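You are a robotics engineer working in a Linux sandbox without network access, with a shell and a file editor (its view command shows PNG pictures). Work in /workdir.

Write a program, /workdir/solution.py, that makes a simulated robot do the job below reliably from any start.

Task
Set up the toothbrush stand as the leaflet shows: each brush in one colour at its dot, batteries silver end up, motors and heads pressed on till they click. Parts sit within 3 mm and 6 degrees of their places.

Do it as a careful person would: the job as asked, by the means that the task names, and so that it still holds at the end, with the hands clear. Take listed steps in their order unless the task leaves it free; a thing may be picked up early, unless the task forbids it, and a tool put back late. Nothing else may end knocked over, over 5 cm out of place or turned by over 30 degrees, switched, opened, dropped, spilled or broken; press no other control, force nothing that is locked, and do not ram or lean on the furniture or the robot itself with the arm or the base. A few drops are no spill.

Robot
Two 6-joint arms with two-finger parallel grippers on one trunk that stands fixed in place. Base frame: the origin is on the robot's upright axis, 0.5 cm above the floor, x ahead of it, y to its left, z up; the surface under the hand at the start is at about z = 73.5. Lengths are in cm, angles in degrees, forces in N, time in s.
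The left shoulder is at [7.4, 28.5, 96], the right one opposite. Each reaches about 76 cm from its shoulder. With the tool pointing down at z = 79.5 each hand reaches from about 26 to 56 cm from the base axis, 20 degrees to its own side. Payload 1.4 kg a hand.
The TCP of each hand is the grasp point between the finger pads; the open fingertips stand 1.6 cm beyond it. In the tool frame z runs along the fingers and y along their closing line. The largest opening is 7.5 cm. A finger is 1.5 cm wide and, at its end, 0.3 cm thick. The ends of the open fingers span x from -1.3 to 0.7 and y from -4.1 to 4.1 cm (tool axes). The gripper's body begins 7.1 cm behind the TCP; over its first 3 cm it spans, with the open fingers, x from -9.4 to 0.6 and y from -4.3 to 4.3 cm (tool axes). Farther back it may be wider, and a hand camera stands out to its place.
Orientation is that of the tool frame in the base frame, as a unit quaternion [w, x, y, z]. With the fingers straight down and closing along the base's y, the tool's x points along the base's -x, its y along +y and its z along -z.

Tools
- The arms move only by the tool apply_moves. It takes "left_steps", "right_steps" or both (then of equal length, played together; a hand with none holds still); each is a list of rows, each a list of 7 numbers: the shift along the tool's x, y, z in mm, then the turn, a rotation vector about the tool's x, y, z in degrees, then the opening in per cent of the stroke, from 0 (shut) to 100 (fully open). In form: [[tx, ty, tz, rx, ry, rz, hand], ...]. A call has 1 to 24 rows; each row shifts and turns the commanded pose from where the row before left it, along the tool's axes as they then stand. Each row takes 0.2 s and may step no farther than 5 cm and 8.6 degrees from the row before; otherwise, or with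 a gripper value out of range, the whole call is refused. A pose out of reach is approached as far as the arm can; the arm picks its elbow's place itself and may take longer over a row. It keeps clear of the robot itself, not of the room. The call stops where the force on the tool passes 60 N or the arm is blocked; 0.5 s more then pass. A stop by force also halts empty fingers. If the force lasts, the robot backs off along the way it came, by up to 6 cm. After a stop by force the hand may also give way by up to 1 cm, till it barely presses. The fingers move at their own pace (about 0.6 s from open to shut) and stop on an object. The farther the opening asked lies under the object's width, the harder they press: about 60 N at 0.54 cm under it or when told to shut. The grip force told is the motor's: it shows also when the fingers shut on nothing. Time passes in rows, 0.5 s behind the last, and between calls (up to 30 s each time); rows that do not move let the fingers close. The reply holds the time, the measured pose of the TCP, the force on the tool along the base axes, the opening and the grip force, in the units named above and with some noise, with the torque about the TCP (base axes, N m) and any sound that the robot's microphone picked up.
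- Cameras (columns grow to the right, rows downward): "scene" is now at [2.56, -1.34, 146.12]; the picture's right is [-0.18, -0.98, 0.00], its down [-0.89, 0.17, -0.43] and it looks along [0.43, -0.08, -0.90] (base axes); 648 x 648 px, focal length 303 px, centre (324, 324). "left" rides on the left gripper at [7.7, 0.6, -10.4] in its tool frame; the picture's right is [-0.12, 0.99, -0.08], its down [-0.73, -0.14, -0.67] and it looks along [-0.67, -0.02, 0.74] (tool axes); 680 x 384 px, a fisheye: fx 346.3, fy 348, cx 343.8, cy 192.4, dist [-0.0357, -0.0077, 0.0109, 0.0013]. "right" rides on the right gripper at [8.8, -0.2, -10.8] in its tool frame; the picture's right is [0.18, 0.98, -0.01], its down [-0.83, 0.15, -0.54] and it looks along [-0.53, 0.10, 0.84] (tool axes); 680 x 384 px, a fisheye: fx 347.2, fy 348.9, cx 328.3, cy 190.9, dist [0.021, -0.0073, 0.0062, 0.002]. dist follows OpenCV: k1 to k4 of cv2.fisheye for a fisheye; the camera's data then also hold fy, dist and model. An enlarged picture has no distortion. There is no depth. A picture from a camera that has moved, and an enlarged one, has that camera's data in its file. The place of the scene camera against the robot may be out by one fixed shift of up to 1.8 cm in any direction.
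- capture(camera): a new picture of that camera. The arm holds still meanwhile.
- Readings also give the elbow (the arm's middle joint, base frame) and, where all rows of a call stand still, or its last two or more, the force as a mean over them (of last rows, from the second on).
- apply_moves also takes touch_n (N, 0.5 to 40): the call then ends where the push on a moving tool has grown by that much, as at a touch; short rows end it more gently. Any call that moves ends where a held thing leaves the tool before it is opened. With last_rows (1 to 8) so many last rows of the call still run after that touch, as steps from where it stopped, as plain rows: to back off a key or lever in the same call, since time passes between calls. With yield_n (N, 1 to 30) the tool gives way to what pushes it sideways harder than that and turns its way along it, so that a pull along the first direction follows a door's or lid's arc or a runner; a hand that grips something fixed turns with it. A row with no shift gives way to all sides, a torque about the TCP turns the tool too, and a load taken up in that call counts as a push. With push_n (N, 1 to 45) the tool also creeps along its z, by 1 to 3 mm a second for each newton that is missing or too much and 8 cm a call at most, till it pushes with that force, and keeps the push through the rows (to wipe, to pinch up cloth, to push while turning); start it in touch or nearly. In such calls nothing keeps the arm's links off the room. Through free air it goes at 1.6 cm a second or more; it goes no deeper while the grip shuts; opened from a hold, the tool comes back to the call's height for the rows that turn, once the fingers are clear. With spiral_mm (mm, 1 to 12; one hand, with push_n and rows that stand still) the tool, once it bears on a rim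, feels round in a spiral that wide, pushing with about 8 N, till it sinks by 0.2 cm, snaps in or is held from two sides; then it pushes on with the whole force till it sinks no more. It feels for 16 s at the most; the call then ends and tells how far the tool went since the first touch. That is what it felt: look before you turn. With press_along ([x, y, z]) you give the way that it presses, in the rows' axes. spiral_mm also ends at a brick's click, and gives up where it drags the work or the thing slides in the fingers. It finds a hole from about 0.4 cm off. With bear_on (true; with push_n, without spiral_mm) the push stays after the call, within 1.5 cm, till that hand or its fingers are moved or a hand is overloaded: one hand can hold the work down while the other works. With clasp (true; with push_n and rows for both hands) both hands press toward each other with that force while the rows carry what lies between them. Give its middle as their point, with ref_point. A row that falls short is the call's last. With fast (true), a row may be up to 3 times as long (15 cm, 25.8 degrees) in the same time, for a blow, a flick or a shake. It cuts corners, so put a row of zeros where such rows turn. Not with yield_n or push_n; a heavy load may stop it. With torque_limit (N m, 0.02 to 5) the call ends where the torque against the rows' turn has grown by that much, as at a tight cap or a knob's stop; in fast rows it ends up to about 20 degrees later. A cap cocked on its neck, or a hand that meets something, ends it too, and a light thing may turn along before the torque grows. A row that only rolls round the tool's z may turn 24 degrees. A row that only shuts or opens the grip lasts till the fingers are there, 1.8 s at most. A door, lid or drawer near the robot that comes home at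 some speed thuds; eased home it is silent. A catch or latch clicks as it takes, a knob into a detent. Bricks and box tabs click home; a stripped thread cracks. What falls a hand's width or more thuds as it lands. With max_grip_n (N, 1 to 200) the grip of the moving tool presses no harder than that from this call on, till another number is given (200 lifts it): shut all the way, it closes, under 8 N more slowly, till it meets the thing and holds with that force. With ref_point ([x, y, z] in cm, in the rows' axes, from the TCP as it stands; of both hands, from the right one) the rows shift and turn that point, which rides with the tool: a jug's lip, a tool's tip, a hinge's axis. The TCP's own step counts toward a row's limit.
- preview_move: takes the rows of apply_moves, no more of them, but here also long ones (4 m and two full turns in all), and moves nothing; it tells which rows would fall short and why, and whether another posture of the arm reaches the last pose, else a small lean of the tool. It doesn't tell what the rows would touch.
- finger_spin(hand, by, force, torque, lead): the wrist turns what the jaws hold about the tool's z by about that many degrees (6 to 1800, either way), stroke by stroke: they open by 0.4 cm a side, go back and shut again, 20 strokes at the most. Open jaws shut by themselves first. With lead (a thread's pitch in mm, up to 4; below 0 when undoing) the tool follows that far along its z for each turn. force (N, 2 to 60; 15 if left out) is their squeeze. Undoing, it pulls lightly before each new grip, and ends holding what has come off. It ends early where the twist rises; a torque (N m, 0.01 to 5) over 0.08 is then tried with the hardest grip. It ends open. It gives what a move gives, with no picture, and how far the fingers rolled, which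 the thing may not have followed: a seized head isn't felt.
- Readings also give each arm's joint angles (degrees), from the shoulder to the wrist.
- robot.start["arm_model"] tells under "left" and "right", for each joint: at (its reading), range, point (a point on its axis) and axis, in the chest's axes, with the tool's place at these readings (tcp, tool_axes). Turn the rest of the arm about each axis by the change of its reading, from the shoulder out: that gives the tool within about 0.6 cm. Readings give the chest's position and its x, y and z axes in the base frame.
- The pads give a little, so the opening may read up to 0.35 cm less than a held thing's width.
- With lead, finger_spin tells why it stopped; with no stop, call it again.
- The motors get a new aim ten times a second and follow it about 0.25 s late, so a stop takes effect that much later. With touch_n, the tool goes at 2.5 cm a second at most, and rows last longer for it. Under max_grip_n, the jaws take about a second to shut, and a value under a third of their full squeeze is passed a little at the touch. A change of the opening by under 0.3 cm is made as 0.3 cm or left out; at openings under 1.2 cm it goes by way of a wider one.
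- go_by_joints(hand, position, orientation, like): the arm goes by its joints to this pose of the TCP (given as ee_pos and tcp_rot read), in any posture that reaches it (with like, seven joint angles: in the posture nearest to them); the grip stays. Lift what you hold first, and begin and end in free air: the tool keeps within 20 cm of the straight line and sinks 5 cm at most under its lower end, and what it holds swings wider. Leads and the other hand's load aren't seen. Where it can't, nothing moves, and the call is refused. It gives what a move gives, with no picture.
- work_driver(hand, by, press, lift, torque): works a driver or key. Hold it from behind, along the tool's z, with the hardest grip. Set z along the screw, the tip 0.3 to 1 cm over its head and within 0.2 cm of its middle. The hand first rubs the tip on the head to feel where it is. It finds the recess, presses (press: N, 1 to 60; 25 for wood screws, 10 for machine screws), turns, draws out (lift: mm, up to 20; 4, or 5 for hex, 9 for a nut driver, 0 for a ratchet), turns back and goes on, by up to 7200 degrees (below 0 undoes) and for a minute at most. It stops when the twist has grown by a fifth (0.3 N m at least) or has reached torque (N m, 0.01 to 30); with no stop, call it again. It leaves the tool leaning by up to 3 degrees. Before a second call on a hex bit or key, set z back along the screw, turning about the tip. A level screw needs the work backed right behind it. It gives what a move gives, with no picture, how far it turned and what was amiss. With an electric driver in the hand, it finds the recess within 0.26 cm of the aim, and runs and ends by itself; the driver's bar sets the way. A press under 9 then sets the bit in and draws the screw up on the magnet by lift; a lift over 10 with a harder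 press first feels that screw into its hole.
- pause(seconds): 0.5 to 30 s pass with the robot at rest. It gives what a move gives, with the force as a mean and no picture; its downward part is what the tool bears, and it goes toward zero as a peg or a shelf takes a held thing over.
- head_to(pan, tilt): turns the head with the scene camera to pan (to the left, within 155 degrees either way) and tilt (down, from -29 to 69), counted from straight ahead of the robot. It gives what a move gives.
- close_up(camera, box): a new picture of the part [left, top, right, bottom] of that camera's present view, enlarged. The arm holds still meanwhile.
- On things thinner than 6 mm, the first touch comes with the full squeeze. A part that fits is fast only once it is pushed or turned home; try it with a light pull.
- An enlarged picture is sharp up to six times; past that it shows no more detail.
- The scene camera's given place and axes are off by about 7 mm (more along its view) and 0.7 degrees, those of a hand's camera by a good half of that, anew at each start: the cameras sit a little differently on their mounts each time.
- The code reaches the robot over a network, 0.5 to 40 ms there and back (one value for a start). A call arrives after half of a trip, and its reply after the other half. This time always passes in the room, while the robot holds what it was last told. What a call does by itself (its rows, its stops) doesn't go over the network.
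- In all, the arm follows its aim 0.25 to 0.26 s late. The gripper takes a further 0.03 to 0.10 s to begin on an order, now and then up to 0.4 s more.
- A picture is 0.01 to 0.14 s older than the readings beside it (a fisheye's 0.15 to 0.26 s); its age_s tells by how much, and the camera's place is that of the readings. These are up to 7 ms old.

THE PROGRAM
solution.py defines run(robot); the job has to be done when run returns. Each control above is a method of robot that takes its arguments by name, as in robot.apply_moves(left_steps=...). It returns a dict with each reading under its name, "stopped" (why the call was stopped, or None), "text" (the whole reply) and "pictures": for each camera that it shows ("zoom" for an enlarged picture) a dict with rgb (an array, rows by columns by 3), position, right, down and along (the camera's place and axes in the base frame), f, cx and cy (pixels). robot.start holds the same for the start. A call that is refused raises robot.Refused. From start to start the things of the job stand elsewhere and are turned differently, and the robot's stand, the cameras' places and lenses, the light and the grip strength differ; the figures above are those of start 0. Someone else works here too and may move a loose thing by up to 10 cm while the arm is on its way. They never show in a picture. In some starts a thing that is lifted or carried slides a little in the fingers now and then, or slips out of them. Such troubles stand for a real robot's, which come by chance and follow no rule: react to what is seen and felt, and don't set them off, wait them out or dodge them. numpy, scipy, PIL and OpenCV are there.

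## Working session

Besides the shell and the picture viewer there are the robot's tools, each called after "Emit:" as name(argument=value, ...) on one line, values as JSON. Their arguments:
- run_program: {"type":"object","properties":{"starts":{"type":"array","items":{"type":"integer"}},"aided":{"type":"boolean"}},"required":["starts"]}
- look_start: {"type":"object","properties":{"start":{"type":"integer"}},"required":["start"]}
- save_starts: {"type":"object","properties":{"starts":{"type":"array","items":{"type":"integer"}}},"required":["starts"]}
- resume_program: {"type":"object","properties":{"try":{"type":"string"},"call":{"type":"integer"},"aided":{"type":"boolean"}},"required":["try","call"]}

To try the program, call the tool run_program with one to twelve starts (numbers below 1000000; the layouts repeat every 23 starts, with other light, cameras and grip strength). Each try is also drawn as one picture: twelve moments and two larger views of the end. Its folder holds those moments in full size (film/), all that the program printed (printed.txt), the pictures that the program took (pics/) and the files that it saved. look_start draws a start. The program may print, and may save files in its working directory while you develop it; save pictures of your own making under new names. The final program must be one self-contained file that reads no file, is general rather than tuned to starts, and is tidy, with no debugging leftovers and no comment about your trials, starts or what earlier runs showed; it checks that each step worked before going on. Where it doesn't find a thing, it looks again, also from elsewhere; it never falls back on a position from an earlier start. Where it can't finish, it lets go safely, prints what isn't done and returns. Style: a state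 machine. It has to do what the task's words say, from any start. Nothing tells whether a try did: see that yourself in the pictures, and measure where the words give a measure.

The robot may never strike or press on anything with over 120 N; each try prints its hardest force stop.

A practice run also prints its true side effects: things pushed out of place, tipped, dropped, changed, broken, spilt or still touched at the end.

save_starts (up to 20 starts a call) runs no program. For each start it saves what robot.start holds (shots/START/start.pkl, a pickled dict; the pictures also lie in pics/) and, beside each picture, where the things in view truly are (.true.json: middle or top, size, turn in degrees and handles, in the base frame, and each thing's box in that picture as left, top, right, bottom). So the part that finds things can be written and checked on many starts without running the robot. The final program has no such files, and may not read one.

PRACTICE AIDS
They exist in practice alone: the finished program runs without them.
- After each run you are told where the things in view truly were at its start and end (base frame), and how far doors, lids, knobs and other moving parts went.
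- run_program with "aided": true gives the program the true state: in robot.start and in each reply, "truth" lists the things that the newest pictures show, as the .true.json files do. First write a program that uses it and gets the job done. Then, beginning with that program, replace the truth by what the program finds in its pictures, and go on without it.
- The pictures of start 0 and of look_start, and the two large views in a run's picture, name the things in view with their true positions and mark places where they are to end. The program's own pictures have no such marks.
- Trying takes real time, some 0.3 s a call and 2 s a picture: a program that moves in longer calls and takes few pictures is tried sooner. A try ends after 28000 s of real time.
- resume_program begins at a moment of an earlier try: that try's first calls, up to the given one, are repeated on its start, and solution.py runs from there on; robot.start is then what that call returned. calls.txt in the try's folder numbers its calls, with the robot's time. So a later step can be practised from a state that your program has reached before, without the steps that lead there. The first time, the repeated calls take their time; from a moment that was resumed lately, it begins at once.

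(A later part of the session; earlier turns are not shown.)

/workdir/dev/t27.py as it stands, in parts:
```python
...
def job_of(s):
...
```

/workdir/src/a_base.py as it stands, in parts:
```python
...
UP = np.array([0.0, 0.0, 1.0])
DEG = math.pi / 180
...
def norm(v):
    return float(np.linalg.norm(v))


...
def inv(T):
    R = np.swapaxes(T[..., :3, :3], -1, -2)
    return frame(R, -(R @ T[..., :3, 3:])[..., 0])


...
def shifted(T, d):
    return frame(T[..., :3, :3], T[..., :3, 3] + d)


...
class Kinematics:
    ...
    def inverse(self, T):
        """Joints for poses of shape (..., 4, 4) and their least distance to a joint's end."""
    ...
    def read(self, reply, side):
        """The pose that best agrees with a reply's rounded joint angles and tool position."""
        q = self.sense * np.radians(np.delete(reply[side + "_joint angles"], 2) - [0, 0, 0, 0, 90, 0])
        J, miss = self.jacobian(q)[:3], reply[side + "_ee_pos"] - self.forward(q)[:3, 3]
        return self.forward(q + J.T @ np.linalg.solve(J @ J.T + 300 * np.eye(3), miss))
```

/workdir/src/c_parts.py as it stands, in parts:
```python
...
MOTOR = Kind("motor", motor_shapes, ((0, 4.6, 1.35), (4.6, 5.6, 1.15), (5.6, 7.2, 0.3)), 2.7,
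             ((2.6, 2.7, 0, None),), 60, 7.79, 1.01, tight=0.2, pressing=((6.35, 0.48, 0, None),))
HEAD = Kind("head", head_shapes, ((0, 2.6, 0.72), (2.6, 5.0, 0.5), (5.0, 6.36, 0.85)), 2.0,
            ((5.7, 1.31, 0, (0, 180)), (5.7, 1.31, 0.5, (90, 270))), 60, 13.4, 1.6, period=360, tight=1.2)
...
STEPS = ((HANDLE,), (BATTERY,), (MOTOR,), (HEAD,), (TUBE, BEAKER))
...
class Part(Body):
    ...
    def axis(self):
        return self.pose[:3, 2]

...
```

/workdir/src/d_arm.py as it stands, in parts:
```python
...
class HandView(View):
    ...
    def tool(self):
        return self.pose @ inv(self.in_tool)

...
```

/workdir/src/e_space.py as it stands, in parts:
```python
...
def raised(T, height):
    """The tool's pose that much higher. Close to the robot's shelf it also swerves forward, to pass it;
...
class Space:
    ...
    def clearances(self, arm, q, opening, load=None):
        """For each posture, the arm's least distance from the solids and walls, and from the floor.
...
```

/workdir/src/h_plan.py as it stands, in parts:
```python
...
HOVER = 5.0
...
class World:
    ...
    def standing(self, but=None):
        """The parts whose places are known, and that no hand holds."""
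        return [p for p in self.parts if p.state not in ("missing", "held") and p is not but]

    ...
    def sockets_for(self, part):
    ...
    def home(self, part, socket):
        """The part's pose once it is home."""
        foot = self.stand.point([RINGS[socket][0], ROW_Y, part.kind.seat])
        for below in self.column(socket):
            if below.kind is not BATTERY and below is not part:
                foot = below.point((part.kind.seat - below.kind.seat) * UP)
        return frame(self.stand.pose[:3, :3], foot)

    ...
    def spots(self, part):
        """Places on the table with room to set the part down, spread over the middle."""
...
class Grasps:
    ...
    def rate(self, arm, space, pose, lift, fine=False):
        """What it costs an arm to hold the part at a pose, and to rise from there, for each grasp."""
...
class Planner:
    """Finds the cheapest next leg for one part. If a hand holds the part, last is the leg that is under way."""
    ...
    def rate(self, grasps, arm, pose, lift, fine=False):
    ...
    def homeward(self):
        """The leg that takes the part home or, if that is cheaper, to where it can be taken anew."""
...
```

```bash
cd /workdir && cat src/e_space.py src/c_parts.py
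```

```text
# -------------------------------------------------------------- free space

FAR = 3.5       # clearances over this aren't told apart
TALLEST = 12    # no loose part is taller
# The ways that the side walls may face, since the robot doesn't stand square to the room.
WALL_WAYS = np.array([heading(side * (90 + skew) * DEG) for side in (1, -1) for skew in (-24, -8, 8, 24)])


def raised(T, height):
    """The tool's pose that much higher. Close to the robot's shelf it also swerves forward, to pass it;
    at first only along the fingers' faces."""
    x, y, z = np.moveaxis(T[..., :3, 3:], -2, 0)
    height, need = np.asarray(height)[..., None], np.maximum(24.5 - x, 0) * (np.abs(y) < 46) * (z < 90)
    along = unit(np.cross(T[..., :3, 1], UP))
    early, late = np.clip(0.7 * height, 0, np.minimum(need, 1.4)), np.clip(height - 2.0, 0, np.maximum(need - 1, 0))
    return shifted(T, height * UP + early * along * along[..., :1] ** 3 + late * heading(0))


class Space:
    """What an arm has to keep clear of: a floor, and boxes and cylinders."""

    def __init__(self, floor, other=None, walls=np.inf):
        self.floor, self.solids, self.walls = floor, [], walls
        self.box(shifted(SHELF[0], -1.2 * UP), np.add(SHELF[1], 2.4))
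        self.cylinder(frame(p=[0, 0, 60]), 4, 80)
        for y in (-30, 30):
            self.cylinder(frame(p=[6, y, 89]), 6, 10)
        if other:
            self.arm(other, other.posture)

    def box(self, foot, size):
        self.add(foot, np.array(size) / 2, False)

    def cylinder(self, foot, radius, height):
        self.add(foot, np.array([radius, radius, height / 2]), True)

    def add(self, foot, half, rounded):
        middle = foot @ frame(p=half * UP)
        self.solids.append((middle, half, rounded, np.abs(middle[:3, :3]) @ half + FAR))

    def part(self, part):
        for low, high, r in part.scale * np.array(part.kind.tiers):
            self.cylinder(part.pose @ frame(p=low * UP), r, high - low)

    def arm(self, arm, q):
        T = arm.kin.forward(q)
        shoulder, elbow, pitch, wrist = arm.kin.chain(q)
        self.box(T @ frame(p=[-4.4, 0, -11]), (12, arm.opening + 9, 14))
        self.box(T @ frame(p=[2, 0, -16]), (20, 8, 8))
        for a, b in ((shoulder, elbow), (elbow, pitch), (pitch, wrist), (wrist, arm.yaw_motor(q))):
            self.cylinder(frame(turn_onto(UP, b - a), a - 4 * unit(b - a)), 5.5, norm(b - a) + 8)

    def distances(self, P, r):
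        """How far balls, with centres P and radii r, are from the solids."""
        x, y, z = np.ascontiguousarray(P.T)
        least = np.full(len(P), FAR)
        for middle, half, rounded, reach in self.solids:
            c = middle[:3, 3]
            i = np.flatnonzero(np.abs(y - c[1]) < reach[1] + r)
            i = i[(np.abs(x[i] - c[0]) < reach[0] + r[i]) & (np.abs(z[i] - c[2]) < reach[2] + r[i])]
            if len(i):
                d = np.abs((P[i] - c) @ middle[:3, :3])
                d = np.c_[np.hypot(d[:, 0], d[:, 1]), d[:, 2]] - half[1:] if rounded else d - half
                away = np.linalg.norm(np.maximum(d, 0), axis=1) + np.minimum(d.max(1), 0)
                least[i] = np.minimum(least[i], away - r[i])
        return least

    def clearances(self, arm, q, opening, load=None):
        """For each posture, the arm's least distance from the solids and walls, and from the floor.
        The farther from the fingertips, the less exactly its place is known."""
        (centres, radii), tool = arm.balls(q, opening, load), arm.kin.forward(q)
        sizes = radii + np.minimum(0.035 * np.linalg.norm(centres - tool[:, None, :3, 3], axis=2), 0.6)
        solids = self.distances(centres.reshape(-1, 3), sizes.ravel()).reshape(sizes.shape).min(1)
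        shoulder, elbow = arm.kin.chain(q)[:2]
        camera, upper = (tool @ arm.mount)[:, :3, 3] - shoulder, unit(elbow - shoulder)
        own = np.linalg.norm(camera - np.maximum((camera * upper).sum(1), 0)[:, None] * upper, axis=1) - 7
        walls = (self.walls - centres[:, radii > 1] @ WALL_WAYS.T - radii[radii > 1, None]).min((1, 2))
        return np.min([solids, own, walls], 0), (centres[..., 2] - radii).min(1) - self.floor

    def hides(self, point, eyes):
        """Whether something stands between a point and each of some eyes."""
        line = (point + np.linspace(0.2, 0.85, 6)[:, None, None] * (eyes - point)).reshape(-1, 3)
        return self.distances(line, np.full(len(line), 0.3)).reshape(6, -1).min(0) < 0

    def clearance(self, arm, q, opening, load=None):
        return np.minimum(*self.clearances(arm, q, opening, load))

    def route(self, arm, goal):
        """Postures that take the arm and its load to the goal: straight up, across, and straight down."""
        load = apply(arm.hold, arm.held.skin()) if arm.held else None
        opening = arm.opening if arm.held else max(arm.gap, arm.opening)
        start, kin, chance = arm.posture, arm.kin, np.random.default_rng(1)

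        def clear(q, headroom=0.0):
            solids, floor = self.clearances(arm, q, opening, load)
            return np.minimum(solids, floor - headroom)

        def nearest(T):
            q = kin.inverse(T)[0]
            return np.clip(q, kin.low + np.array([2, 2, 14, 2, 2, 2]) * DEG, kin.high - 2 * DEG)

        def column(q):
            qs = np.vstack([q, nearest(raised(kin.forward(q), np.arange(1, 17) * 1.5))])
            room = clear(np.vstack([qs, (qs[1:] + qs[:-1]) / 2]))
            good = np.minimum(room[1:len(qs)], room[len(qs):]) >= min(room[0] - 0.45, 0.5)
            return qs[:1 + int(np.cumprod(good).sum())]

        ends = [column(start), column(goal)]
        # An empty hand crosses above all loose things if it can, since one of them may have been moved.
        far = norm((kin.forward(goal) - arm.pose)[:2, 3]) > 4
        headroom = TALLEST - 1 if far and not arm.held else 0
        for need, height, extra in ((2.0, headroom, 20), (2.0, 0, 60), (1.0, 0, 100), (0.4, 0, 150)):
            mix = chance.uniform(-0.3, 1.3, (extra, 1)).clip(0, 1)
            spread = chance.uniform([-14, -14, 0], [14, 14, 24], (extra, 3)) * chance.uniform(0.2, 1, (extra, 1))
            vias = nearest(shifted(kin.forward(start + mix * (goal - start)), spread))
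            vias[::5, 1:5] = np.radians([-5, 90, 65, 0])
            path = cheapest_path(*ends, vias, lambda q: clear(q, height) - need)
            if path is not None:
                return path
        return None


def cheapest_path(first, last, vias, room):
    """Postures from the foot of one free chain of postures to the foot of another, by any vias, keeping room >= 0."""
    nodes = np.vstack([first, last, vias])
    spots, index = nodes * [35, 35, 28, 20, 16, 9], np.arange(len(nodes))
    runs = spots - spots[:, None]
    cost = np.linalg.norm(runs, axis=2) + 1e-6
    chain = np.r_[np.zeros(len(first)), np.ones(len(last)), 2 + np.arange(len(vias))]
    known = (np.abs(index[:, None] - index) == 1) & (chain[:, None] == chain)
    free = room(nodes) >= 0
    graph = np.where(known, 0.7 * cost, (cost + 2) * (free[:, None] & free))
    for _ in range(150):
        before = dijkstra(graph, indices=0, return_predecessors=True)[1]
        if before[len(first)] < 0:
            break
        path = [len(first)]
        while path[0]:
            path.insert(0, before[path[0]])
        for a, b in zip(path, path[1:]):
            share = np.linspace(0, 1, 3 + int(cost[a, b]))[:, None]
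            rooms = np.zeros(1) if known[a, b] else room(nodes[a] + share * (nodes[b] - nodes[a]))
            if rooms.min() < -0.05:
                worst = (spots[a] + share[rooms.argmin()] * runs[a, b] - spots)[:, None]
                along = np.clip((worst * runs).sum(2) / cost ** 2, 0, 1)[..., None]
                graph[(np.linalg.norm(worst - along * runs, axis=2) < 0.5 - 1.5 * rooms.min()) & ~known] = 0
                break
            known[a, b] = True
        else:
            return nodes[path[1:]]
    return None


# ------------------------------------------------------------------- parts

COLOURS = ("blue", "red", "green")
SOCKET_X = (-4.74, 0.987, 6.714)
BEAKER_X, TUBE_X, ROW_Y, DOT_Y, PLATE_TOP = -11.475, 12.146, 0.217, -3.278, 1.6
RINGS = [(x, 1.422, 1.975, 4.19) for x in SOCKET_X] + [(BEAKER_X, 2.518, 3.09, 2.765), (TUBE_X, 1.58, 2.074, 2.98)]
HOLDER_TOP = 0.8
TABLE = 73.5    # about where the table is; the stand tells it exactly


def corners(length, width, height):
    return np.array(list(itertools.product((-length / 2, length / 2), (-width / 2, width / 2), (0, height))))


def stand_shapes(colours):
    rings = [Lathe([(outer, PLATE_TOP, "white"), (outer, top, "white"), (inner, top, "white"),
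                    (inner, PLATE_TOP, "white")], frame(p=[x, ROW_Y, 0])) for x, inner, outer, top in RINGS]
    dots = [Lathe([(0.8, 0, c), (0, 0, c)], frame(p=[x, DOT_Y, PLATE_TOP + 0.08])) for x, c in zip(SOCKET_X, colours)]
    top = [(sx * (14.555 + d), sy * (4.463 + d), PLATE_TOP - h) for sx in (-1, 1) for sy in (-1, 1)
           for d, h in ((0.02, 0.001), (0.15, 0.04), (0.25, 0.13))]
    return rings + dots + [Hull(top, "white")]


class Stand(Body):
    """The stand: x runs from the beaker's ring to the tube's, and the dots lie toward -y."""

    def __init__(self, colours, pose, scale):
        super().__init__(stand_shapes(colours), pose, scale)
        self.colours = colours


def handle_shapes(c):
    return [Lathe([(0, 0, c), (1.25, 0, c), (1.36, 0.15, c), (1.36, 6.192, c), (1.07, 6.192, c), (1.07, 7.078, c),
                   (0.987, 7.2, c), (0.85, 7.2, c), (0.77, 3.2, c), (0, 3.2, c)])]


def battery_shapes(c):
    return [Lathe([(0, 0, c), (0.68, 0, c), (0.724, 0.04, c), (0.724, 3.623, "silver"), (0.71, 4.917, "silver"),
                   (0.678, 4.957, "steel"), (0.28, 4.957, "silver"), (0.28, 5.02, "silver"), (0.254, 5.05, "steel"),
                   (0, 5.05, "steel")])]


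def motor_shapes(c):
    return [Lathe([(0, 2.2, c), (1.15, 2.2, c), (1.22, 0, c), (1.34, 0, c), (1.36, 2.62, "white"), (1.36, 3.37, c),
                   (1.31, 4.1, c), (1.19, 4.75, c), (0.906, 5.585, c), (0.24, 5.585, "steel"), (0.24, 7.08, "steel"),
                   (0.16, 7.2, "steel"), (0, 7.2, "steel")])]


def head_shapes(c):
    return [Lathe([(0, 0, c), (0.728, 0, c), (0.712, 1.79, c), (0.356, 3.38, c), (0.327, 5.15, c)]),
            Lathe([(0, -0.3, "white"), (0.655, -0.3, "white"), (0.655, 0.3, "white"), (0.585, 0.3, "white"),
                   (0.585, 0.99, "white"), (0, 0.99, "white")], frame(about(0, 90 * DEG), [0, 0, 5.7]))]


def tube_shapes(c):
    rings = ((1.63, 1.585, 3.27), (1.87, 1.255, 6), (2.12, 0.67, 9), (2.33, 0.07, 11.6))
    return [Hull(np.vstack([oval(*ring, 24) for ring in rings]), c),
            Lathe([(0, 0, "white"), (1.39, 0, "white"), (1.51, 0.15, "white"), (1.505, 2.11, c), (1.57, 2.11, c),
                   (1.6, 2.77, "white"), (1.598, 3.27, c), (1.3, 3.37, c)])]


def beaker_shapes(c):
    return [Lathe([(0, 0, c), (2.3, 0, c), (2.845, 8.5, c), (2.78, 8.6, c), (2.5, 8.6, c), (2.0, 0.4, c), (0, 0.4, c)])]


@dataclass(eq=False)
class Kind:
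    """One sort of part, at the size that goes with a 30 cm stand; heights count from its foot."""
    name: str
    shapes: object
    tiers: tuple        # (from, to, radius) of the cylinders that enclose it
    patch: float        # the height of the middle of its own colour
    grips: tuple        # where it may be held: (height, width, cost, bearings of the hand or None for any)
    squeeze: float
    seat: float         # the height of its foot over the stand's underside, once it is home
    entry: float        # how far it travels from the mouth of its place until it is home
    period: int = 0     # the turn after which it looks the same again, or 0 if it is round
    drop: float = 0.0   # how far short of home the fingers have to let it go
    tight: float = 0.0  # how far short of home it stays until it is pressed and clicks
    pressing: tuple = ()    # where it is better held for that, if it has to be taken anew

    @property
    def length(self):
        return self.tiers[-1][1]

    @property
    def radius(self):
        return self.tiers[0][2]


HANDLE = Kind("handle", handle_shapes, ((0, 6.2, 1.35), (6.2, 7.2, 1.07)), 3.5,
              ((5.0, 2.7, 0, None),), 30, 1.6, 2.6)
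BATTERY = Kind("battery", battery_shapes, ((0, 5.05, 0.71),), 1.8,
               ((4.2, 1.44, 0, None),), 25, 4.95, 3.85, drop=1.35)
MOTOR = Kind("motor", motor_shapes, ((0, 4.6, 1.35), (4.6, 5.6, 1.15), (5.6, 7.2, 0.3)), 2.7,
             ((2.6, 2.7, 0, None),), 60, 7.79, 1.01, tight=0.2, pressing=((6.35, 0.48, 0, None),))
HEAD = Kind("head", head_shapes, ((0, 2.6, 0.72), (2.6, 5.0, 0.5), (5.0, 6.36, 0.85)), 2.0,
            ((5.7, 1.31, 0, (0, 180)), (5.7, 1.31, 0.5, (90, 270))), 60, 13.4, 1.6, period=360, tight=1.2)
TUBE = Kind("tube", tube_shapes, ((0, 2.1, 1.5), (2.1, 7.0, 1.95), (7.0, 11.6, 2.3)), 6.8,
            ((9.2, 1.6, 0, (0, 180)), (7.5, 4.2, 2.5, (90, 270))), 12, 1.6, 1.4, period=180)
BEAKER = Kind("beaker", beaker_shapes, ((0, 4.3, 2.55), (4.3, 8.6, 2.85)), 4.5,
              ((7.6, 5.69, 0, None),), 25, 1.6, 1.2)
STEPS = ((HANDLE,), (BATTERY,), (MOTOR,), (HEAD,), (TUBE, BEAKER))
KINDS_OF = {**{c: (HANDLE, MOTOR, HEAD) for c in COLOURS}, "black": (BATTERY,), "teal": (TUBE,), "yellow": (BEAKER,)}


class Part(Body):
    """A part of the set. Its state is "missing", "loose", "held", "placed" (at its place) or "home"."""

    def __init__(self, kind, colour, pose=None, scale=1.0):
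        super().__init__(kind.shapes(colour), pose, scale)
        self.kind, self.colour, self.state = kind, colour, "missing"
        self.socket, self.clicked = None, False
        self.sought = self.legs = self.presses = 0
        self.failures = []      # the tool's poses at the tries that went wrong

    def __str__(self):
        return self.kind.name if self.colour not in COLOURS else f"{self.colour} {self.kind.name}"

    @property
    def axis(self):
        return self.pose[:3, 2]

    @property
    def middle(self):
        return self.point(self.kind.length / 2 * UP)

    @property
    def upright(self):
        return self.axis[2] > 0.9

    def lost(self):
        """Notes that the part isn't where it was thought to be, and returns that trouble."""
        self.state, self.socket, self.clicked, self.sought = "missing", None, False, 0
        return Trouble(f"the {self} isn't where it was")

    def skin(self):
        """Points all over the part, in its own axes."""
        return self.scale * np.vstack([oval(r, r, h, 6 if r < 1 else 10) for low, high, r in self.kind.tiers
                                       for h in np.linspace(low, high, 2 + int((high - low) / 3))])


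def finger_shapes(opening):
    tip = [(0.53, 0, 1.6), (0.53, 0.28, 1.6), (-0.7, 0, 1.6), (-0.7, 0.28, 1.6)]
    kink = [(0.5, 0, -0.92), (0.5, 0.73, -0.92), (-2.45, -0.03, -0.92), (-2.45, 0.44, -0.92)]
    root = [(0.65, 0.3, -5.4), (0.65, 2.43, -5.4), (-6.5, 0.53, -3.6), (-6.5, 1.2, -3.6), (-6.5, 0.3, -5.4)]
    return [Hull([(x, side * (opening / 2 + t), z) for x, t, z in piece], "robot")
            for side in (1, -1) for piece in (tip + kink, kink + root)]


def palm_shapes(opening):
    half = opening / 2 + 3.6
    outline = ((1.2, -5.0), (1.2, -10), (-9.5, -10), (-9.5, -3.3))
    return [Hull([(x, y, z) for x, z in outline for y in (-half, half)], "robot")]


def rod(a, b, r):
    length = norm(b - a)
    return Lathe([(0, -r, "robot"), (r, -r, "robot"), (r, length + r, "robot"), (0, length + r, "robot")],
                 frame(turn_onto(UP, b - a), a))


SHELF = frame(p=[4.5, 0, 84.5]), (23.5, 88, 5)    # the plate that carries the arms: its underside and size
TRUNK = [Body([Hull(corners(*SHELF[1]), "robot")], SHELF[0]), Body([rod(89 * UP, 135 * UP, 3.5)], np.eye(4))]


def hand_balls(opening):
    """Balls (x, y, z, radius) in the tool's axes that fill the fingers, the gripper and its camera."""
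    balls = []
    for z, back, front_t, back_t, count in ((1.45, -0.75, 0.3, 0.3, 3), (0.6, -1.4, 0.46, 0.36, 3),
                                            (-0.3, -2.0, 0.62, 0.42, 4), (-1.3, -3.0, 0.9, 0.6, 5),
                                            (-2.4, -4.7, 1.3, 0.9, 5), (-3.7, -6.5, 1.8, 1.3, 5),
                                            (-5.7, -9.4, 2.5, 3.3, 6)):
        for s in np.linspace(0, 1, count):
            r = (front_t + s * (back_t - front_t)) / 2
            x = (0.58 - front_t / 2) * (1 - s) + (back + back_t / 2) * s
            balls += [(x, side * (opening / 2 + r), z, r) for side in (1, -1)]
    balls += [(x, y, -8.6, 1.9) for x in (-0.9, -4.4, -7.9) for y in (-3.2, 0, 3.2)]
    balls += [(-4.4, 0, -12, 3.3), (-4.4, 0, -16.6, 3.5), (1, 0, -13, 1.2), (3.5, 0, -13, 1.2), (6, 0, -13, 1.2)]
    return np.array(balls)
```

```bash
cd /workdir && cat src/d_arm.py
```

```text
# -------------------------------------------------------------------- arms

FULL_OPENING = 7.5
REST = (26, 32, 97, -80, 15)    # x, y, z, course and lean of the left hand; the right one mirrors it
STIFFNESS = np.array([80, 80, 80, 12, 10, 10]) * 100.0    # N cm per radian
FRICTION = np.array([0.55, 1.0, 0.7, 0.6, 0.75, 0.65]) * DEG
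# The errors of an arm, six to a row: joint offsets, sag, play, the tool's seat, the arm's footing.
ERROR_MEAN = np.ravel([[0, 0.28, -0.18, 0.5, 0, 0], [0.03, 0.08, 0.27, 0.56, 0.09, 0.07],
                       [-0.18, -0.06, -0.02, -0.06, -0.09, -0.06], [0.1, 0, 0, 0, 0, 0], [0, 0, 0, 0, -1, 0]])
ERROR_SIZE = np.ravel([[0.4, 0.3, 0.45, 2.2, 2.0, 2.5], [0.03, 0.1, 0.15, 0.3, 0.07, 0.06],
                       [0.03] * 6, [0.06, 0.06, 0.08, 0.2, 0.2, 0.2], [0.45, 0.35, 0.2, 0.35, 0.35, 0.05]])


class Trouble(Exception):
    """A step didn't go as it should."""


class Arm:
    """One arm with its gripper and camera. Poses are true ones unless they are called read or aimed."""

    def __init__(self, robot, side):
        self.robot, self.side, self.reply = robot, side, robot.start
        self.outward = 1 if side == "left" else -1
        self.kin = Kinematics(robot.start["arm_model"][side], np.array(robot.start["chest position"]))
        self.ends = self.kin.low.copy(), self.kin.high.copy()
        self.reading = self.aim = self.kin.read(robot.start, side)
        self.lens = robot.start["pictures"][side]
        self.mount = inv(self.reading) @ camera_pose(self.lens)
        self.mount_fix = np.eye(4)
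        self.set_errors(ERROR_MEAN)
        self.lag = np.array([-FRICTION, FRICTION])
        self.breakaway = np.full((2, 6), 1.2 * DEG)
        self.slack = np.zeros(6)
        self.gap = FULL_OPENING
        self.held = self.hold = self.other = None
        self.heard, self.adrift = "", True
        self.rest = self.side_posture(*REST)

    def side_posture(self, x, y, z, course, lean):
        return self.kin.inverse(frame(leaning(self.outward * course * DEG, lean * DEG), [x, self.outward * y, z]))[0]

    # The motors' readings against the truth.

    def error_terms(self, q, slack):
        """What each joint error adds to each joint, for read joints (..., 6) and the way that they last turned."""
        shoulder, elbow, pitch, wrist = self.kin.chain(q)
        hand = (self.kin.forward(q) @ [-4.4, 0, -9, 1])[..., :3]
        plane = about(2, q[..., 0]) @ about(1, q[..., 1:4].sum(-1))
        masses = [((shoulder + elbow) / 2, 1.3), ((elbow + pitch) / 2, 1.0), ((pitch + 3 * wrist) / 4, 0.85), (hand, 0.7)]
        terms = np.zeros(q.shape + (18,))
        terms[..., :6] = np.eye(6)
        for i, at in enumerate((shoulder, elbow, pitch, wrist)):
            moment = sum(0.098 * m * np.cross(UP, p - at) for p, m in masses[i:])
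            terms[..., i + 1, 6 + i] = (moment * plane[..., 0 if i == 3 else 1]).sum(-1)
        terms[..., 3, 10], terms[..., 4, 11] = np.tanh(terms[..., 3, 8] / 0.08), np.tanh(terms[..., 4, 9] / 0.08)
        terms[..., 12:] = np.eye(6) * slack
        return terms * DEG

    def model(self, q, slack):
        return self.footing @ self.kin.forward(q + self.error_terms(q, slack) @ self.errors[:18]) @ self.seat

    def joints_for(self, T):
        """The joints that are read when the tool truly is at T."""
        true = q = self.kin.inverse(inv(self.footing) @ T @ inv(self.seat @ self.local))[0]
        for _ in range(3):
            q = true - self.error_terms(q, self.slack) @ self.errors[:18]
        return q

    def set_errors(self, errors):
        self.errors, self.local = errors, np.eye(4)
        self.seat = frame(rot(errors[21:24] * DEG), errors[18:21])
        self.footing = frame(rot(errors[27:] * DEG), self.kin.base + errors[24:27]) @ frame(p=-self.kin.base)
        offset = self.error_terms(self.joints, 0.0) @ errors[:18]
        self.kin.low, self.kin.high = self.ends[0] + np.maximum(offset, 0), self.ends[1] + np.minimum(offset, 0)

    def relocate(self, pose):
        """Takes a pose that was seen as the tool's true one, and reckons on from there."""
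        self.local = inv(self.model(self.joints, self.slack)) @ pose
        if self.held:
            self.held.pose = pose @ self.hold

    @property
    def joints(self):
        return self.kin.inverse(self.reading)[0]

    @property
    def strain(self):
        return self.kin.inverse(self.aim)[0] - self.joints

    @property
    def pose(self):
        return self.model(self.joints, self.slack) @ self.local

    @property
    def posture(self):
        return self.kin.inverse(self.pose)[0]

    @property
    def opening(self):
        return self.reply[self.side + "_opening"]

    @property
    def heard_click(self):
        return any(line.startswith("heard") and ("click" in line or "snap" in line) for line in self.heard.splitlines())

    @property
    def force(self):
        return np.array(self.reply.get(self.side + "_mean force", self.reply[self.side + "_wrist_force"]))

    # Moves.

    def note(self, reply):
        """Takes in a move's reply. Where the robot cut the move short, its aim is no longer the one that was sent."""
        self.reply, self.reading = reply, self.kin.read(reply, self.side)
        self.heard += reply["text"] + "\n"
        if self.held:
            self.held.pose = self.pose @ self.hold
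        if reply["stopped"]:
            for arm in (self, self.other):
                arm.reading = arm.aim = arm.kin.read(reply, arm.side)
                arm.adrift = True
            raise Trouble(reply["stopped"])
        pressed = -self.kin.jacobian(self.joints)[:3].T @ self.force / STIFFNESS * (self.force[2] > 8)
        astray = (np.abs(self.strain - pressed) > np.radians([5, 6, 7, 7, 7, 7]) + 0.006 * max(self.force[2], 0)).any()
        if "out of reach" in reply["text"] or astray:
            log('astray', self.strain / DEG, pressed / DEG, self.force)  #DBG
            self.aim, self.adrift = self.kin.forward(self.joints + pressed), True
            raise Trouble("the arm fell short")

    def play(self, aims, still=2, **options):
        """Aims the motors at each set of joints in turn, a row apiece, and then rests for some rows."""
        rows, aim, hand = [], self.aim, 100 * self.gap / FULL_OPENING
        for q in aims:
            goal = self.kin.forward(np.clip(q, self.ends[0] + [0, 0, 2 * DEG, 0, 0, 0], self.ends[1]))
            d = difference(goal, aim)
            for left in range(max(1, math.ceil(max(norm(d[:3]) / 4.9, norm(d[3:]) / (8.5 * DEG)))), 0, -1):
                step = inv(aim) @ between(aim, goal, 1 / left)
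                rows.append([*(step[:3, 3] * 10), *(rotvec(step[:3, :3]) / DEG), hand])
                aim = aim @ step
            aim = goal
        rows += [[0, 0, 0, 0, 0, 0, hand]] * still
        for i in range(0, len(rows), 24):
            for row in np.array(rows[i:i + 24]):
                self.aim = self.aim @ frame(rot(row[3:6] * DEG), row[:3] / 10)
            steps = {self.side + "_steps": np.array(rows[i:i + 24], float).tolist()}
            self.note(self.robot.apply_moves(**steps, **options))

    def give(self, q, point):
        """How far the aim has to run ahead of each joint, for each newton that a point of the tool presses down with."""
        return -self.kin.jacobian(q, point)[2] / STIFFNESS

    def lead(self, way):
        """How far the aim has to run ahead of joints that turn this way, to overcome their friction."""
        return np.where(way > 0, self.lag[1], self.lag[0])

    def learn_lag(self, travel):
        """Takes the lag of the joints that have just come far enough to show it."""
        for j in np.flatnonzero(np.abs(travel) > 1.2 * DEG):
            lag = self.lag[int(travel[j] > 0)]
            lag[j] += 0.4 * (np.clip(self.strain[j], *sorted(np.sign(travel[j]) * FRICTION[j] * np.array([-0.3, 2.2]))) - lag[j])

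    def follow(self, postures, pace=1.0, still=2, **options):
        """Goes through true postures, easing in and out, with the aim running ahead of the friction."""
        bends = np.vstack([self.joints, self.joints_for(self.kin.forward(np.array(postures)))])
        path = np.vstack([np.linspace(a, b, 8) for a, b in zip(bends, bends[1:])])
        T = self.kin.forward(path)
        shift = np.linalg.norm(np.diff(T[:, :3, 3], axis=0), axis=1)
        turn = np.linalg.norm(np.diff(T[:, :3, :3], axis=0), axis=(1, 2)) / math.sqrt(2)
        effort = np.r_[0, np.cumsum(np.maximum(shift / 3.5, turn / (7 * DEG)) / pace + 1e-9)]
        count = math.ceil(effort[-1] + 2.4)
        speed = np.minimum(np.minimum(np.arange(1, count + 1) / 2.5, np.arange(count, 0, -1) / 4.5), 1)
        ticks = np.r_[0, np.cumsum(speed)] / speed.sum() * effort[-1]
        q = np.stack([np.interp(ticks, effort, path[:, j]) for j in range(6)], 1)
        aims, ahead, run = [], self.strain, np.zeros(6)
        for before, after in zip(q, q[1:]):
            step = after - before
            run = np.where(step * run < 0, step, run + step)
            ahead = np.where(np.abs(run) > 0.08 * DEG, self.lead(run), ahead)
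            aims.append(after + ahead)
        self.slack = np.where(np.abs(run) > 0.3 * DEG, np.sign(run), self.slack)
        self.play(aims, still, **options)
        if still > 2:
            self.learn_lag(run)

    def line(self, T, pace=1.0, still=2, **options):
        start = self.pose
        count = math.ceil(norm(T[:3, 3] - start[:3, 3]) / 1.5 + 1e-6)
        poses = np.array([between(start, T, (i + 1) / count) for i in range(count)])
        self.follow(self.kin.inverse(poses)[0], pace, still, **options)

    def pulse(self, steps):
        """Turns joints by small steps. A joint that is eased along sticks and jumps; a short pulse moves it finely."""
        start, ways = self.joints, ((steps > 0).astype(int), range(6))
        rest = start + self.lag.mean(0)
        kick = np.sign(steps) * (self.breakaway[ways] + np.minimum(np.abs(steps), 0.6 * DEG))
        self.play([rest + steps + kick, rest + steps], 0)
        got = self.joints - start
        short = np.clip(np.sign(steps) * (steps - got), -0.3 * DEG, 0.3 * DEG)
        self.breakaway[ways] = np.clip(self.breakaway[ways] + 0.8 * short, 0.3 * DEG, 2.8 * DEG)
        self.slack = np.where(np.abs(got) > 0.15 * DEG, np.sign(got), self.slack)

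    def landing(self, point, target):
        """For a point of the tool that a turn of the shoulder takes to the target's height: that turn,
        by how much the point then misses the target, and how each joint moves its landing place."""
        at = apply(self.pose, point)
        J = self.kin.jacobian(self.posture, at)[:3]
        turn = (target[2] - at[2]) / J[2, 1]
        return turn, (at + turn * J[:, 1] - target)[:2], J[:2] - np.outer(J[:2, 1], J[2] / J[2, 1])

    def poise(self, point, target, within):
        """Trims the arm until the shoulder alone would take a point of the tool onto the target."""
        for attempt in range(8):
            _, miss, effect = self.landing(point, target)
            if norm(miss) < within and (attempt or np.abs(self.strain - self.lag.mean(0)).max() < 0.5 * DEG):
                break
            used, steps = [3 if norm(effect[:, 3]) > 8 else 2, 4], np.zeros(6)
            steps[used] = np.clip(np.linalg.lstsq(effect[:, used], -miss, rcond=0.05)[0], -1.2 * DEG, 1.2 * DEG)
            self.pulse(steps * (np.abs(steps) * np.linalg.norm(effect, axis=0) > 0.5 * within))
        log('poise', attempt, used if attempt else '', self.landing(point, target)[1], apply(self.pose, point)[2] - target[2], 'fold', (self.joints[2] - self.kin.bend) / DEG)  #DBG

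    def dip(self, point, target, within=0.2):
        """Takes a point of the tool to the target's height by the shoulder alone, which makes for a true arc.
        Tells whether it got there."""
        def there():
            return abs(apply(self.pose, point)[2] - target[2]) < within

        for _ in range(4):
            if not there():
                turn, shoulder = np.clip(self.landing(point, target)[0], -6 * DEG, 6 * DEG), np.eye(6)[1]
                lead = max(self.lead(turn)[1], self.strain[1], key=lambda ahead: ahead * turn)
                rest = self.joints + np.where(shoulder, lead, self.lag.mean(0))
                self.slack = np.where(shoulder, np.sign(turn), self.slack)
                self.play([rest + s * turn * shoulder for s in np.linspace(0, 1, 2 + int(abs(turn) / (0.5 * DEG)))], 1)
                log('dipped', apply(self.pose, point) - target, self.strain[1] / DEG)  #DBG
        return there()

    def grip(self, gap, squeeze=None):
        """Opens or shuts the fingers to a gap in cm."""
        self.gap = float(np.clip(gap, 0, FULL_OPENING))
        q = self.joints  #DBG
        self.play([], 2, **({} if squeeze is None else {"max_grip_n": squeeze}))
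        if np.abs(self.joints - q).max() > 0.1 * DEG: log('creep', gap, (self.joints - q) / DEG, self.strain / DEG)  #DBG

    def anchor(self):
        """Gives the robot the aim outright, so that the rows from here on start from a known pose."""
        x, y, z, w = Rotation.from_matrix(self.aim[:3, :3]).as_quat().tolist()
        try:
            self.note(self.robot.go_by_joints(hand=self.side, position=self.aim[:3, 3].tolist(),
                                              orientation=[w, x, y, z]))
            self.adrift = False
        except self.robot.Refused:
            log('anchor refused')  #DBG
            self.adrift = True

    # Pictures.

    def look(self, point=None, size=14.0):
        """The camera's whole view, or an enlarged one that spans size (cm) around a point."""
        if point is None:
            picture = self.robot.capture(camera=self.side)["pictures"][self.side]
            self.reading = camera_pose(picture) @ inv(self.mount)
        else:
            whole = View(self.lens, self.pose @ self.mount_fix @ self.mount)
            half = int(np.clip(size / 2 / whole.pixel_size(point), 56, whole.size.min() / 2))
            u, v = np.clip(whole.project(point), half, whole.size - half).astype(int).tolist()
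            box = [u - half, v - half, u + half, v + half]
            picture = self.robot.close_up(camera=self.side, box=box)["pictures"]["zoom"]
        snap(self, picture)  #DBG
        return HandView(picture, self, point)

    def body(self, pose=None):
        """The arm as a camera sees it."""
        pose = self.pose if pose is None else pose
        q = self.kin.inverse(pose)[0]
        shoulder, elbow, pitch, wrist = self.kin.chain(q)
        ends = [(self.kin.base - 5 * UP, shoulder, 6), (shoulder, elbow, 5), (elbow, pitch, 5),
                (pitch, apply(pose, [-4.4, 0, -12]), 4), (wrist, self.yaw_motor(q), 4.2)]
        links = [rod(apply(inv(pose), a), apply(inv(pose), b), r) for a, b, r in ends]
        return Body(finger_shapes(self.opening) + palm_shapes(self.opening) + links, pose)

    def yaw_motor(self, q):
        return self.kin.chain(q)[3] - 6.0 * (about(2, q[..., 0]) @ about(1, q[..., 1:4].sum(-1)))[..., 0]

    def balls(self, q, opening, load=None):
        """Centres (n, m, 3) and radii (m) of balls that fill the arm in true postures q, with a load's points."""
        hand = np.vstack([hand_balls(opening), np.r_[self.mount[:3, 3] + [0.5, 0, -0.9], 2.1]])
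        if load is not None:
            hand = np.vstack([hand, np.c_[load, np.zeros(len(load))]])
        shoulder, elbow, pitch, _ = self.kin.chain(q)
        links = [self.yaw_motor(q), (shoulder + 2 * elbow) / 3] + [elbow + s * (pitch - elbow) for s in np.linspace(0, 1, 5)]
        centres = np.concatenate([apply_each(self.kin.forward(q), hand[:, :3]), np.stack(links, 1)], 1)
        return centres, np.r_[hand[:, 3], np.full(len(links), 4.3)]


class HandView(View):
    """A picture from a hand, with the state of the arm that took it."""

    def __init__(self, picture, arm, focus=None):
        self.arm, self.joints, self.slack, self.own, self.focus = arm, arm.joints, arm.slack, arm.body(), focus
        self.mount = inv(arm.reading) @ camera_pose(picture)
        super().__init__(picture, arm.pose @ self.in_tool)
        self.robot = [*TRUNK, arm.other.body()]
        self.error = 0.04      # how well (cm) it is placed against the spot on the stand that it looks at
        self.n = DBG['n']  #DBG

    @property
    def in_tool(self):
        return self.arm.mount_fix @ self.mount

    @property
    def tool(self):
        return self.pose @ inv(self.in_tool)

    @property
    def screens(self):
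        self.own.pose = self.tool
        return [self.own, *self.robot]

    def remodel(self):
        self.pose = self.arm.model(self.joints, self.slack) @ self.in_tool
```

```bash
cd /workdir && cat > dev/t50.py <<'E'
__name__='x'
exec(open('/workdir/dev/t27.py').read())
for s,kind,col in ((15,MOTOR,'blue'),(15,HEAD,'blue'),(17,MOTOR,'blue')):
    job=job_of(s); w=job.world
    print(s,'leaflet',None if w.leaflet is None else w.leaflet[:3,3].round(1),'stand',w.stand.pose[:3,3].round(1),'walls',w.walls.round())
    p=next(p for p in w.parts if p.kind is kind and p.colour==col)
    print(p,p.pose[:3,3].round(1),p.axis.round(2))
    # put earlier parts home
    for step in STEPS:
        if kind in step: break
        for o in [o for o in w.parts if o.kind in step]:
            sk=w.sockets_for(o)[0]; o.pose=w.home(o,sk); o.socket=sk; o.state='home'
    pl=Planner(w,p,job.arms,None)
    for arm,t in pl.takes.items(): print(arm.side,np.isfinite(t).sum(),t.min())
    print('near',[(str(o),round(norm(o.middle-p.middle),1)) for o in w.standing(p) if norm(o.middle-p.middle)<12])
    print('spots',[x[:2] for x in w.spots(p)])
    homes = {s: shifted(w.home(p, s), p.scale * p.kind.drop * UP) for s in w.sockets_for(p)}
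    for arm in job.arms:
        for sk,pose in homes.items():
            c=pl.rate(pl.every,arm,pose,3.5,True); print('put',arm.side,pose[:3,3].round(1),np.isfinite(c).sum(),c.min())
E
python3 dev/t50.py
```

```text
15 leaflet None stand [44.7  0.4 73. ] walls [72. 61. 46. 35. 66. 54. 46. 36.]
blue motor [61.3 22.8 74.3] [-0.95 -0.31  0.  ]
left 27 3.2208628026022463
right 0 inf
near [('red motor', 11.2), ('green motor', 7.6)]
spots [array([ 36., -24.]), array([60., 18.]), array([ 58., -10.]), array([54., 40.]), array([58., 10.]), array([34., -4.]), array([ 42., -20.]), array([50., 32.]), array([ 40., -30.]), array([ 34., -16.]), array([60., 36.])]
put left [45.7  4.7 80.2] 1228 1.4075940342426239
put right [45.7  4.7 80.2] 684 1.8515068913038382
15 leaflet None stand [44.7  0.4 73. ] walls [72. 61. 46. 35. 66. 54. 46. 36.]
blue head [ 57.1 -34.   73.8] [0. 0. 1.]
left 0 inf
right 83 1.2654209164540158
near [('red head', 7.7), ('green head', 4.6)]
spots [array([60., 20.]), array([ 34., -24.]), array([54., 24.]), array([60., 28.]), array([48., 28.]), array([54., 32.]), array([60., 36.]), array([54., 40.]), array([ 58., -10.]), array([58., 10.]), array([ 40., -20.]), array([34., -4.]), array([ 40., -28.]), array([48., 20.]), array([ 34., -16.]), array([52., -6.]), array([ 52., -14.]), array([ 34., -32.])]
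put left [45.7  4.7 85.4] 151 0.5759550281593788
put right [45.7  4.7 85.4] 74 1.6900635325173616
17 leaflet None stand [ 46.9 -22.   73.7] walls [55. 51. 45. 35. 94. 85. 69. 49.]
blue motor [65.3  3.8 75. ] [ 0.16 -0.99  0.  ]
left 0 inf
right 0 inf
near [('red motor', 6.5), ('green motor', 11.5)]
spots [array([48.,  2.]), array([36., -6.]), array([ 60., -26.]), array([ 36., -14.]), array([42., -2.]), array([54., -4.]), array([ 36., -22.]), array([60., -8.]), array([ 36., -30.])]
put left [ 47.9 -17.6  81.1] 276 13.223809556403111
put right [ 47.9 -17.6  81.1] 1308 1.3141348893818807
```

```bash
cd /workdir && cat > dev/t51.py <<'E'
__name__='x'
exec(open('/workdir/dev/t27.py').read())
def prep(s,kind,col):
    job=job_of(s); w=job.world
    p=next(p for p in w.parts if p.kind is kind and p.colour==col)
    for step in STEPS:
        if kind in step: break
        for o in [o for o in w.parts if o.kind in step]:
            sk=w.sockets_for(o)[0]; o.pose=w.home(o,sk); o.socket=sk; o.state='home'
    return job,w,p
job,w,p=prep(17,MOTOR,'blue')
pl=Planner(w,p,job.arms,None); g=pl.every
for arm in job.arms:
    T=p.pose@g.tool; q,room=arm.kin.inverse(T); hi,ra=arm.kin.inverse(raised(T,HOVER))
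    ok=np.flatnonzero(room>0)
    so,fl=pl.spaces[arm].clearances(arm,q[ok],g.width[0]+1)
    for k in np.argsort(-fl)[:8]:
        i=ok[k]; print(arm.side,'floor %.2f solids %.2f room %.1f above %.1f tilt %.2f pinch %.1f fold %.0f'%(fl[k],so[k],room[i]/DEG,ra[i]/DEG,T[i,2,1],g.pinch[i,2],(q[i,2]-arm.kin.bend)/DEG),(q[i]/DEG).round())
job,w,p=prep(15,MOTOR,'blue')
pl=Planner(w,p,job.arms,None); g=pl.every; arm=job.arms[0]
t=pl.takes[arm]
for i in np.argsort(t)[:27]: print(round(t[i],1), round(math.atan2(-inv(g.tool[i])[0,2],-inv(g.tool[i])[2,2])/DEG), g.pinch[i,2], round((p.pose@g.tool[i])[2,1],2),end='; ')
print(pl.homeward())
E
python3 dev/t51.py; cat src/a_base.py | sed -n 110,203p
```

```text
left floor 0.02 solids 1.38 room 0.4 above 0.4 tilt -0.34 pinch 1.1 fold 17 [ -20.   82.   31.   41.    8. -118.]
left floor -0.01 solids 0.59 room 1.2 above 1.2 tilt -0.34 pinch 1.1 fold 24 [ -19.   80.   38.   34.   13. -117.]
left floor -0.03 solids -0.16 room 1.7 above 1.7 tilt -0.34 pinch 1.1 fold 28 [ -18.   79.   42.   28.   18. -116.]
left floor -0.06 solids 1.72 room 4.2 above -0.5 tilt 0.34 pinch 1.1 fold 11 [-24.  84.  24.  37.  19.  58.]
left floor -0.08 solids 1.66 room 9.3 above 8.1 tilt 0.34 pinch 1.1 fold 23 [-22.  78.  37.  27.  24.  58.]
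left floor -0.09 solids 1.19 room 12.1 above 11.5 tilt 0.34 pinch 1.1 fold 30 [-21.  76.  44.  20.  30.  58.]
left floor -0.22 solids 0.95 room 0.8 above 0.8 tilt -0.50 pinch 1.1 fold 39 [ -23.   72.   53.   22.   -2. -117.]
left floor -0.25 solids 0.90 room 1.9 above 1.9 tilt -0.50 pinch 1.1 fold 43 [ -21.   71.   56.   17.    3. -116.]
right floor -0.19 solids 0.85 room 3.9 above -0.2 tilt 0.50 pinch 1.1 fold 10 [ 23.  85.  23.  40.  -3. 103.]
right floor -0.22 solids 0.91 room 4.8 above 3.1 tilt 0.50 pinch 1.1 fold 12 [ 22.  85.  26.  37.  -8. 101.]
right floor -0.25 solids 0.84 room 4.3 above 3.4 tilt 0.50 pinch 1.1 fold 11 [ 21.  87.  25.  36. -14. 100.]
right floor -0.27 solids 0.04 room 1.7 above 1.7 tilt 0.50 pinch 1.1 fold 4 [ 19.  91.  18.  38. -20.  99.]
right floor -0.28 solids 0.84 room 3.6 above -0.6 tilt -0.50 pinch 1.1 fold 9 [ 27.  85.  23.  37. -15. -74.]
right floor -0.31 solids 0.83 room 6.7 above 4.9 tilt -0.50 pinch 1.1 fold 17 [ 26.  82.  30.  31. -21. -75.]
right floor -0.33 solids 0.89 room 8.1 above 7.0 tilt -0.50 pinch 1.1 fold 20 [ 24.  81.  34.  28. -27. -75.]
right floor -0.34 solids 1.01 room 8.7 above 8.0 tilt -0.50 pinch 1.1 fold 22 [ 23.  81.  35.  26. -32. -76.]
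3.2 -55 1.1 0.0; 3.3 -60 1.1 0.0; 3.3 -50 1.1 0.0; 3.5 -65 1.1 0.0; 3.5 -55 1.1 -0.17; 3.5 -60 1.1 -0.17; 3.6 -55 1.1 0.17; 3.6 -50 1.1 0.17; 3.6 -65 1.1 -0.17; 3.7 -60 0.7 0.0; 3.7 -60 1.1 0.17; 3.7 -65 0.7 0.0; 3.7 -55 0.7 0.0; 3.8 -70 1.1 0.0; 3.8 -70 1.1 -0.17; 3.8 -70 0.7 0.0; 3.9 -50 1.1 -0.17; 3.9 -65 1.1 0.17; 4.1 -75 1.1 -0.17; 4.2 -50 0.7 0.0; 4.3 -75 0.7 0.0; 4.3 -45 1.1 0.17; 4.3 -75 1.1 0.0; 4.5 -70 1.1 0.17; 4.7 -80 1.1 -0.17; 5.4 -80 1.1 -0.34; 6.0 -85 1.1 -0.34; Transfer(cost=np.float64(11.871686143728471), part=<x.Part object at 0x7f3397aea8d0>, arm=<x.Arm object at 0x7f33977ba850>, grasp=array([[ 0.7 , -0.17,  0.7 , -0.7 ],
       [-0.12, -0.98, -0.12,  0.12],
       [ 0.71,  0.  , -0.71,  3.26],
       [ 0.  ,  0.  ,  0.  ,  1.  ]]), pinch=array([-0.1,  0. ,  1.1]), width=np.float64(2.5020000000000002), goal=array([[ 0.64,  0.77,  0.  , 50.  ],
       [-0.77,  0.64, -0.  , 32.  ],
       [-0.  , -0.  ,  1.  , 73.  ],
       [ 0.  ,  0.  ,  0.  ,  1.  ]]), socket=None, pecks=0, unsure=None)


def leaning(course, lean):
    """The tool's axes with its camera facing along course and its fingers leaning that way from straight down."""
    return about(2, course) @ about(1, math.pi - np.asarray(lean))


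# -------------------------------------------------------------- kinematics

class Kinematics:
    """Closed-form model of one arm: yaw, three pitches, wrist yaw and roll."""

    def __init__(self, model, chest):
        pts = np.array(model["point"]) + chest
        at = np.radians(model["at"])
        axes = np.array(model["tool_axes"])
        tcp = np.array(model["tcp"]) + chest
        self.base = np.array([pts[0, 0], pts[0, 1], pts[1, 2]])
        self.offset = norm(pts[1] - self.base)
        self.upper = norm(pts[3] - pts[1])
        self.fore = norm(pts[4] - pts[3])
        self.bend = at[3] - angle_between(pts[3] - pts[1], pts[4] - pts[3])
        yaw_axis = unit(model["axis"][5])
        wrist = pts[5] + yaw_axis * ((pts[6] - pts[5]) @ yaw_axis)
        self.link = norm(wrist - pts[4])
        self.tool = axes @ (tcp - wrist)
        span = np.radians(np.array(model["range"])[[0, 1, 3, 4, 5, 6]])
        self.sense = np.ones(6)
        if model["axis"][0][2] < 0:
            span[0], self.sense[[0, 4, 5]] = -span[0, ::-1], -1
        span[2, 0] = self.bend
        span[4] -= math.pi / 2
        self.low, self.high = span.T

    def chain(self, q):
        """Shoulder, elbow, wrist pitch and wrist centre, for joints of shape (..., 6)."""
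        q = np.asarray(q, float)
        out = np.stack([np.cos(q[..., 0]), np.sin(q[..., 0]), 0 * q[..., 0]], -1)

        def way(a):
            return np.sin(a)[..., None] * out + np.cos(a)[..., None] * UP

        shoulder = self.base + self.offset * out
        elbow = shoulder + self.upper * way(q[..., 1])
        pitch = elbow + self.fore * way(q[..., 1] + q[..., 2] - self.bend)
        wrist = pitch + self.link * way(q[..., 1] + q[..., 2] + q[..., 3])
        return shoulder, elbow, pitch, wrist

    def forward(self, q):
        q = np.asarray(q, float)
        R = about(2, q[..., 0]) @ about(1, q[..., 1:4].sum(-1)) @ about(0, q[..., 4]) @ about(2, q[..., 5])
        return frame(R, self.chain(q)[3] + R @ self.tool)

    def axes(self, q):
        """A point on each joint's axis and its direction."""
        shoulder, elbow, pitch, wrist = self.chain(q)
        R = about(2, q[0]) @ about(1, q[1:4].sum())
        side = R[:, 1]
        roll = (R @ about(0, q[4]))[:, 2]
        return (np.array([self.base, shoulder, elbow, pitch, wrist, wrist]),
                np.array([UP, side, side, side, R[:, 0], roll]))

    def jacobian(self, q, point=None):
        at, way = self.axes(q)
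        point = self.forward(q)[:3, 3] if point is None else point
        return np.vstack([np.cross(way, point - at).T, way.T])

    def inverse(self, T):
        """Joints for poses of shape (..., 4, 4) and their least distance to a joint's end."""
        R = T[..., :3, :3]
        w = T[..., :3, 3] - R @ self.tool - self.base
        q0 = np.arctan2(w[..., 1], w[..., 0])
        c, s = np.cos(q0)[..., None], np.sin(q0)[..., None]
        radial = c * R[..., 0, :] + s * R[..., 1, :]
        side = c * R[..., 1, :] - s * R[..., 0, :]
        q4 = -np.arcsin(np.clip(side[..., 2], -1, 1))
        q5 = np.arctan2(side[..., 0], side[..., 1])
        total = np.arctan2(radial[..., 2], R[..., 2, 2]) % (2 * math.pi)
        r = np.hypot(w[..., 0], w[..., 1]) - self.offset - self.link * np.sin(total)
        z = w[..., 2] - self.link * np.cos(total)
        cosine = (r * r + z * z - self.upper ** 2 - self.fore ** 2) / (2 * self.upper * self.fore)
        fold = np.arccos(np.clip(cosine, -1, 1))
        q1 = np.arctan2(r, z) - np.arctan2(self.fore * np.sin(fold), self.upper + self.fore * np.cos(fold))
        q2 = fold + self.bend
        q = np.stack([q0, q1, q2, total - q1 - q2, q4, q5], -1)
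        room = np.minimum(q - self.low, self.high - q)
        room[..., 2] = np.where(cosine > 1, 1 - cosine, np.minimum(0.4 * fold, room[..., 2]))
        return q, room.min(-1)

    def read(self, reply, side):
        """The pose that best agrees with a reply's rounded joint angles and tool position."""
        q = self.sense * np.radians(np.delete(reply[side + "_joint angles"], 2) - [0, 0, 0, 0, 90, 0])
        J, miss = self.jacobian(q)[:3], reply[side + "_ee_pos"] - self.forward(q)[:3, 3]
        return self.forward(q + J.T @ np.linalg.solve(J @ J.T + 300 * np.eye(3), miss))
```

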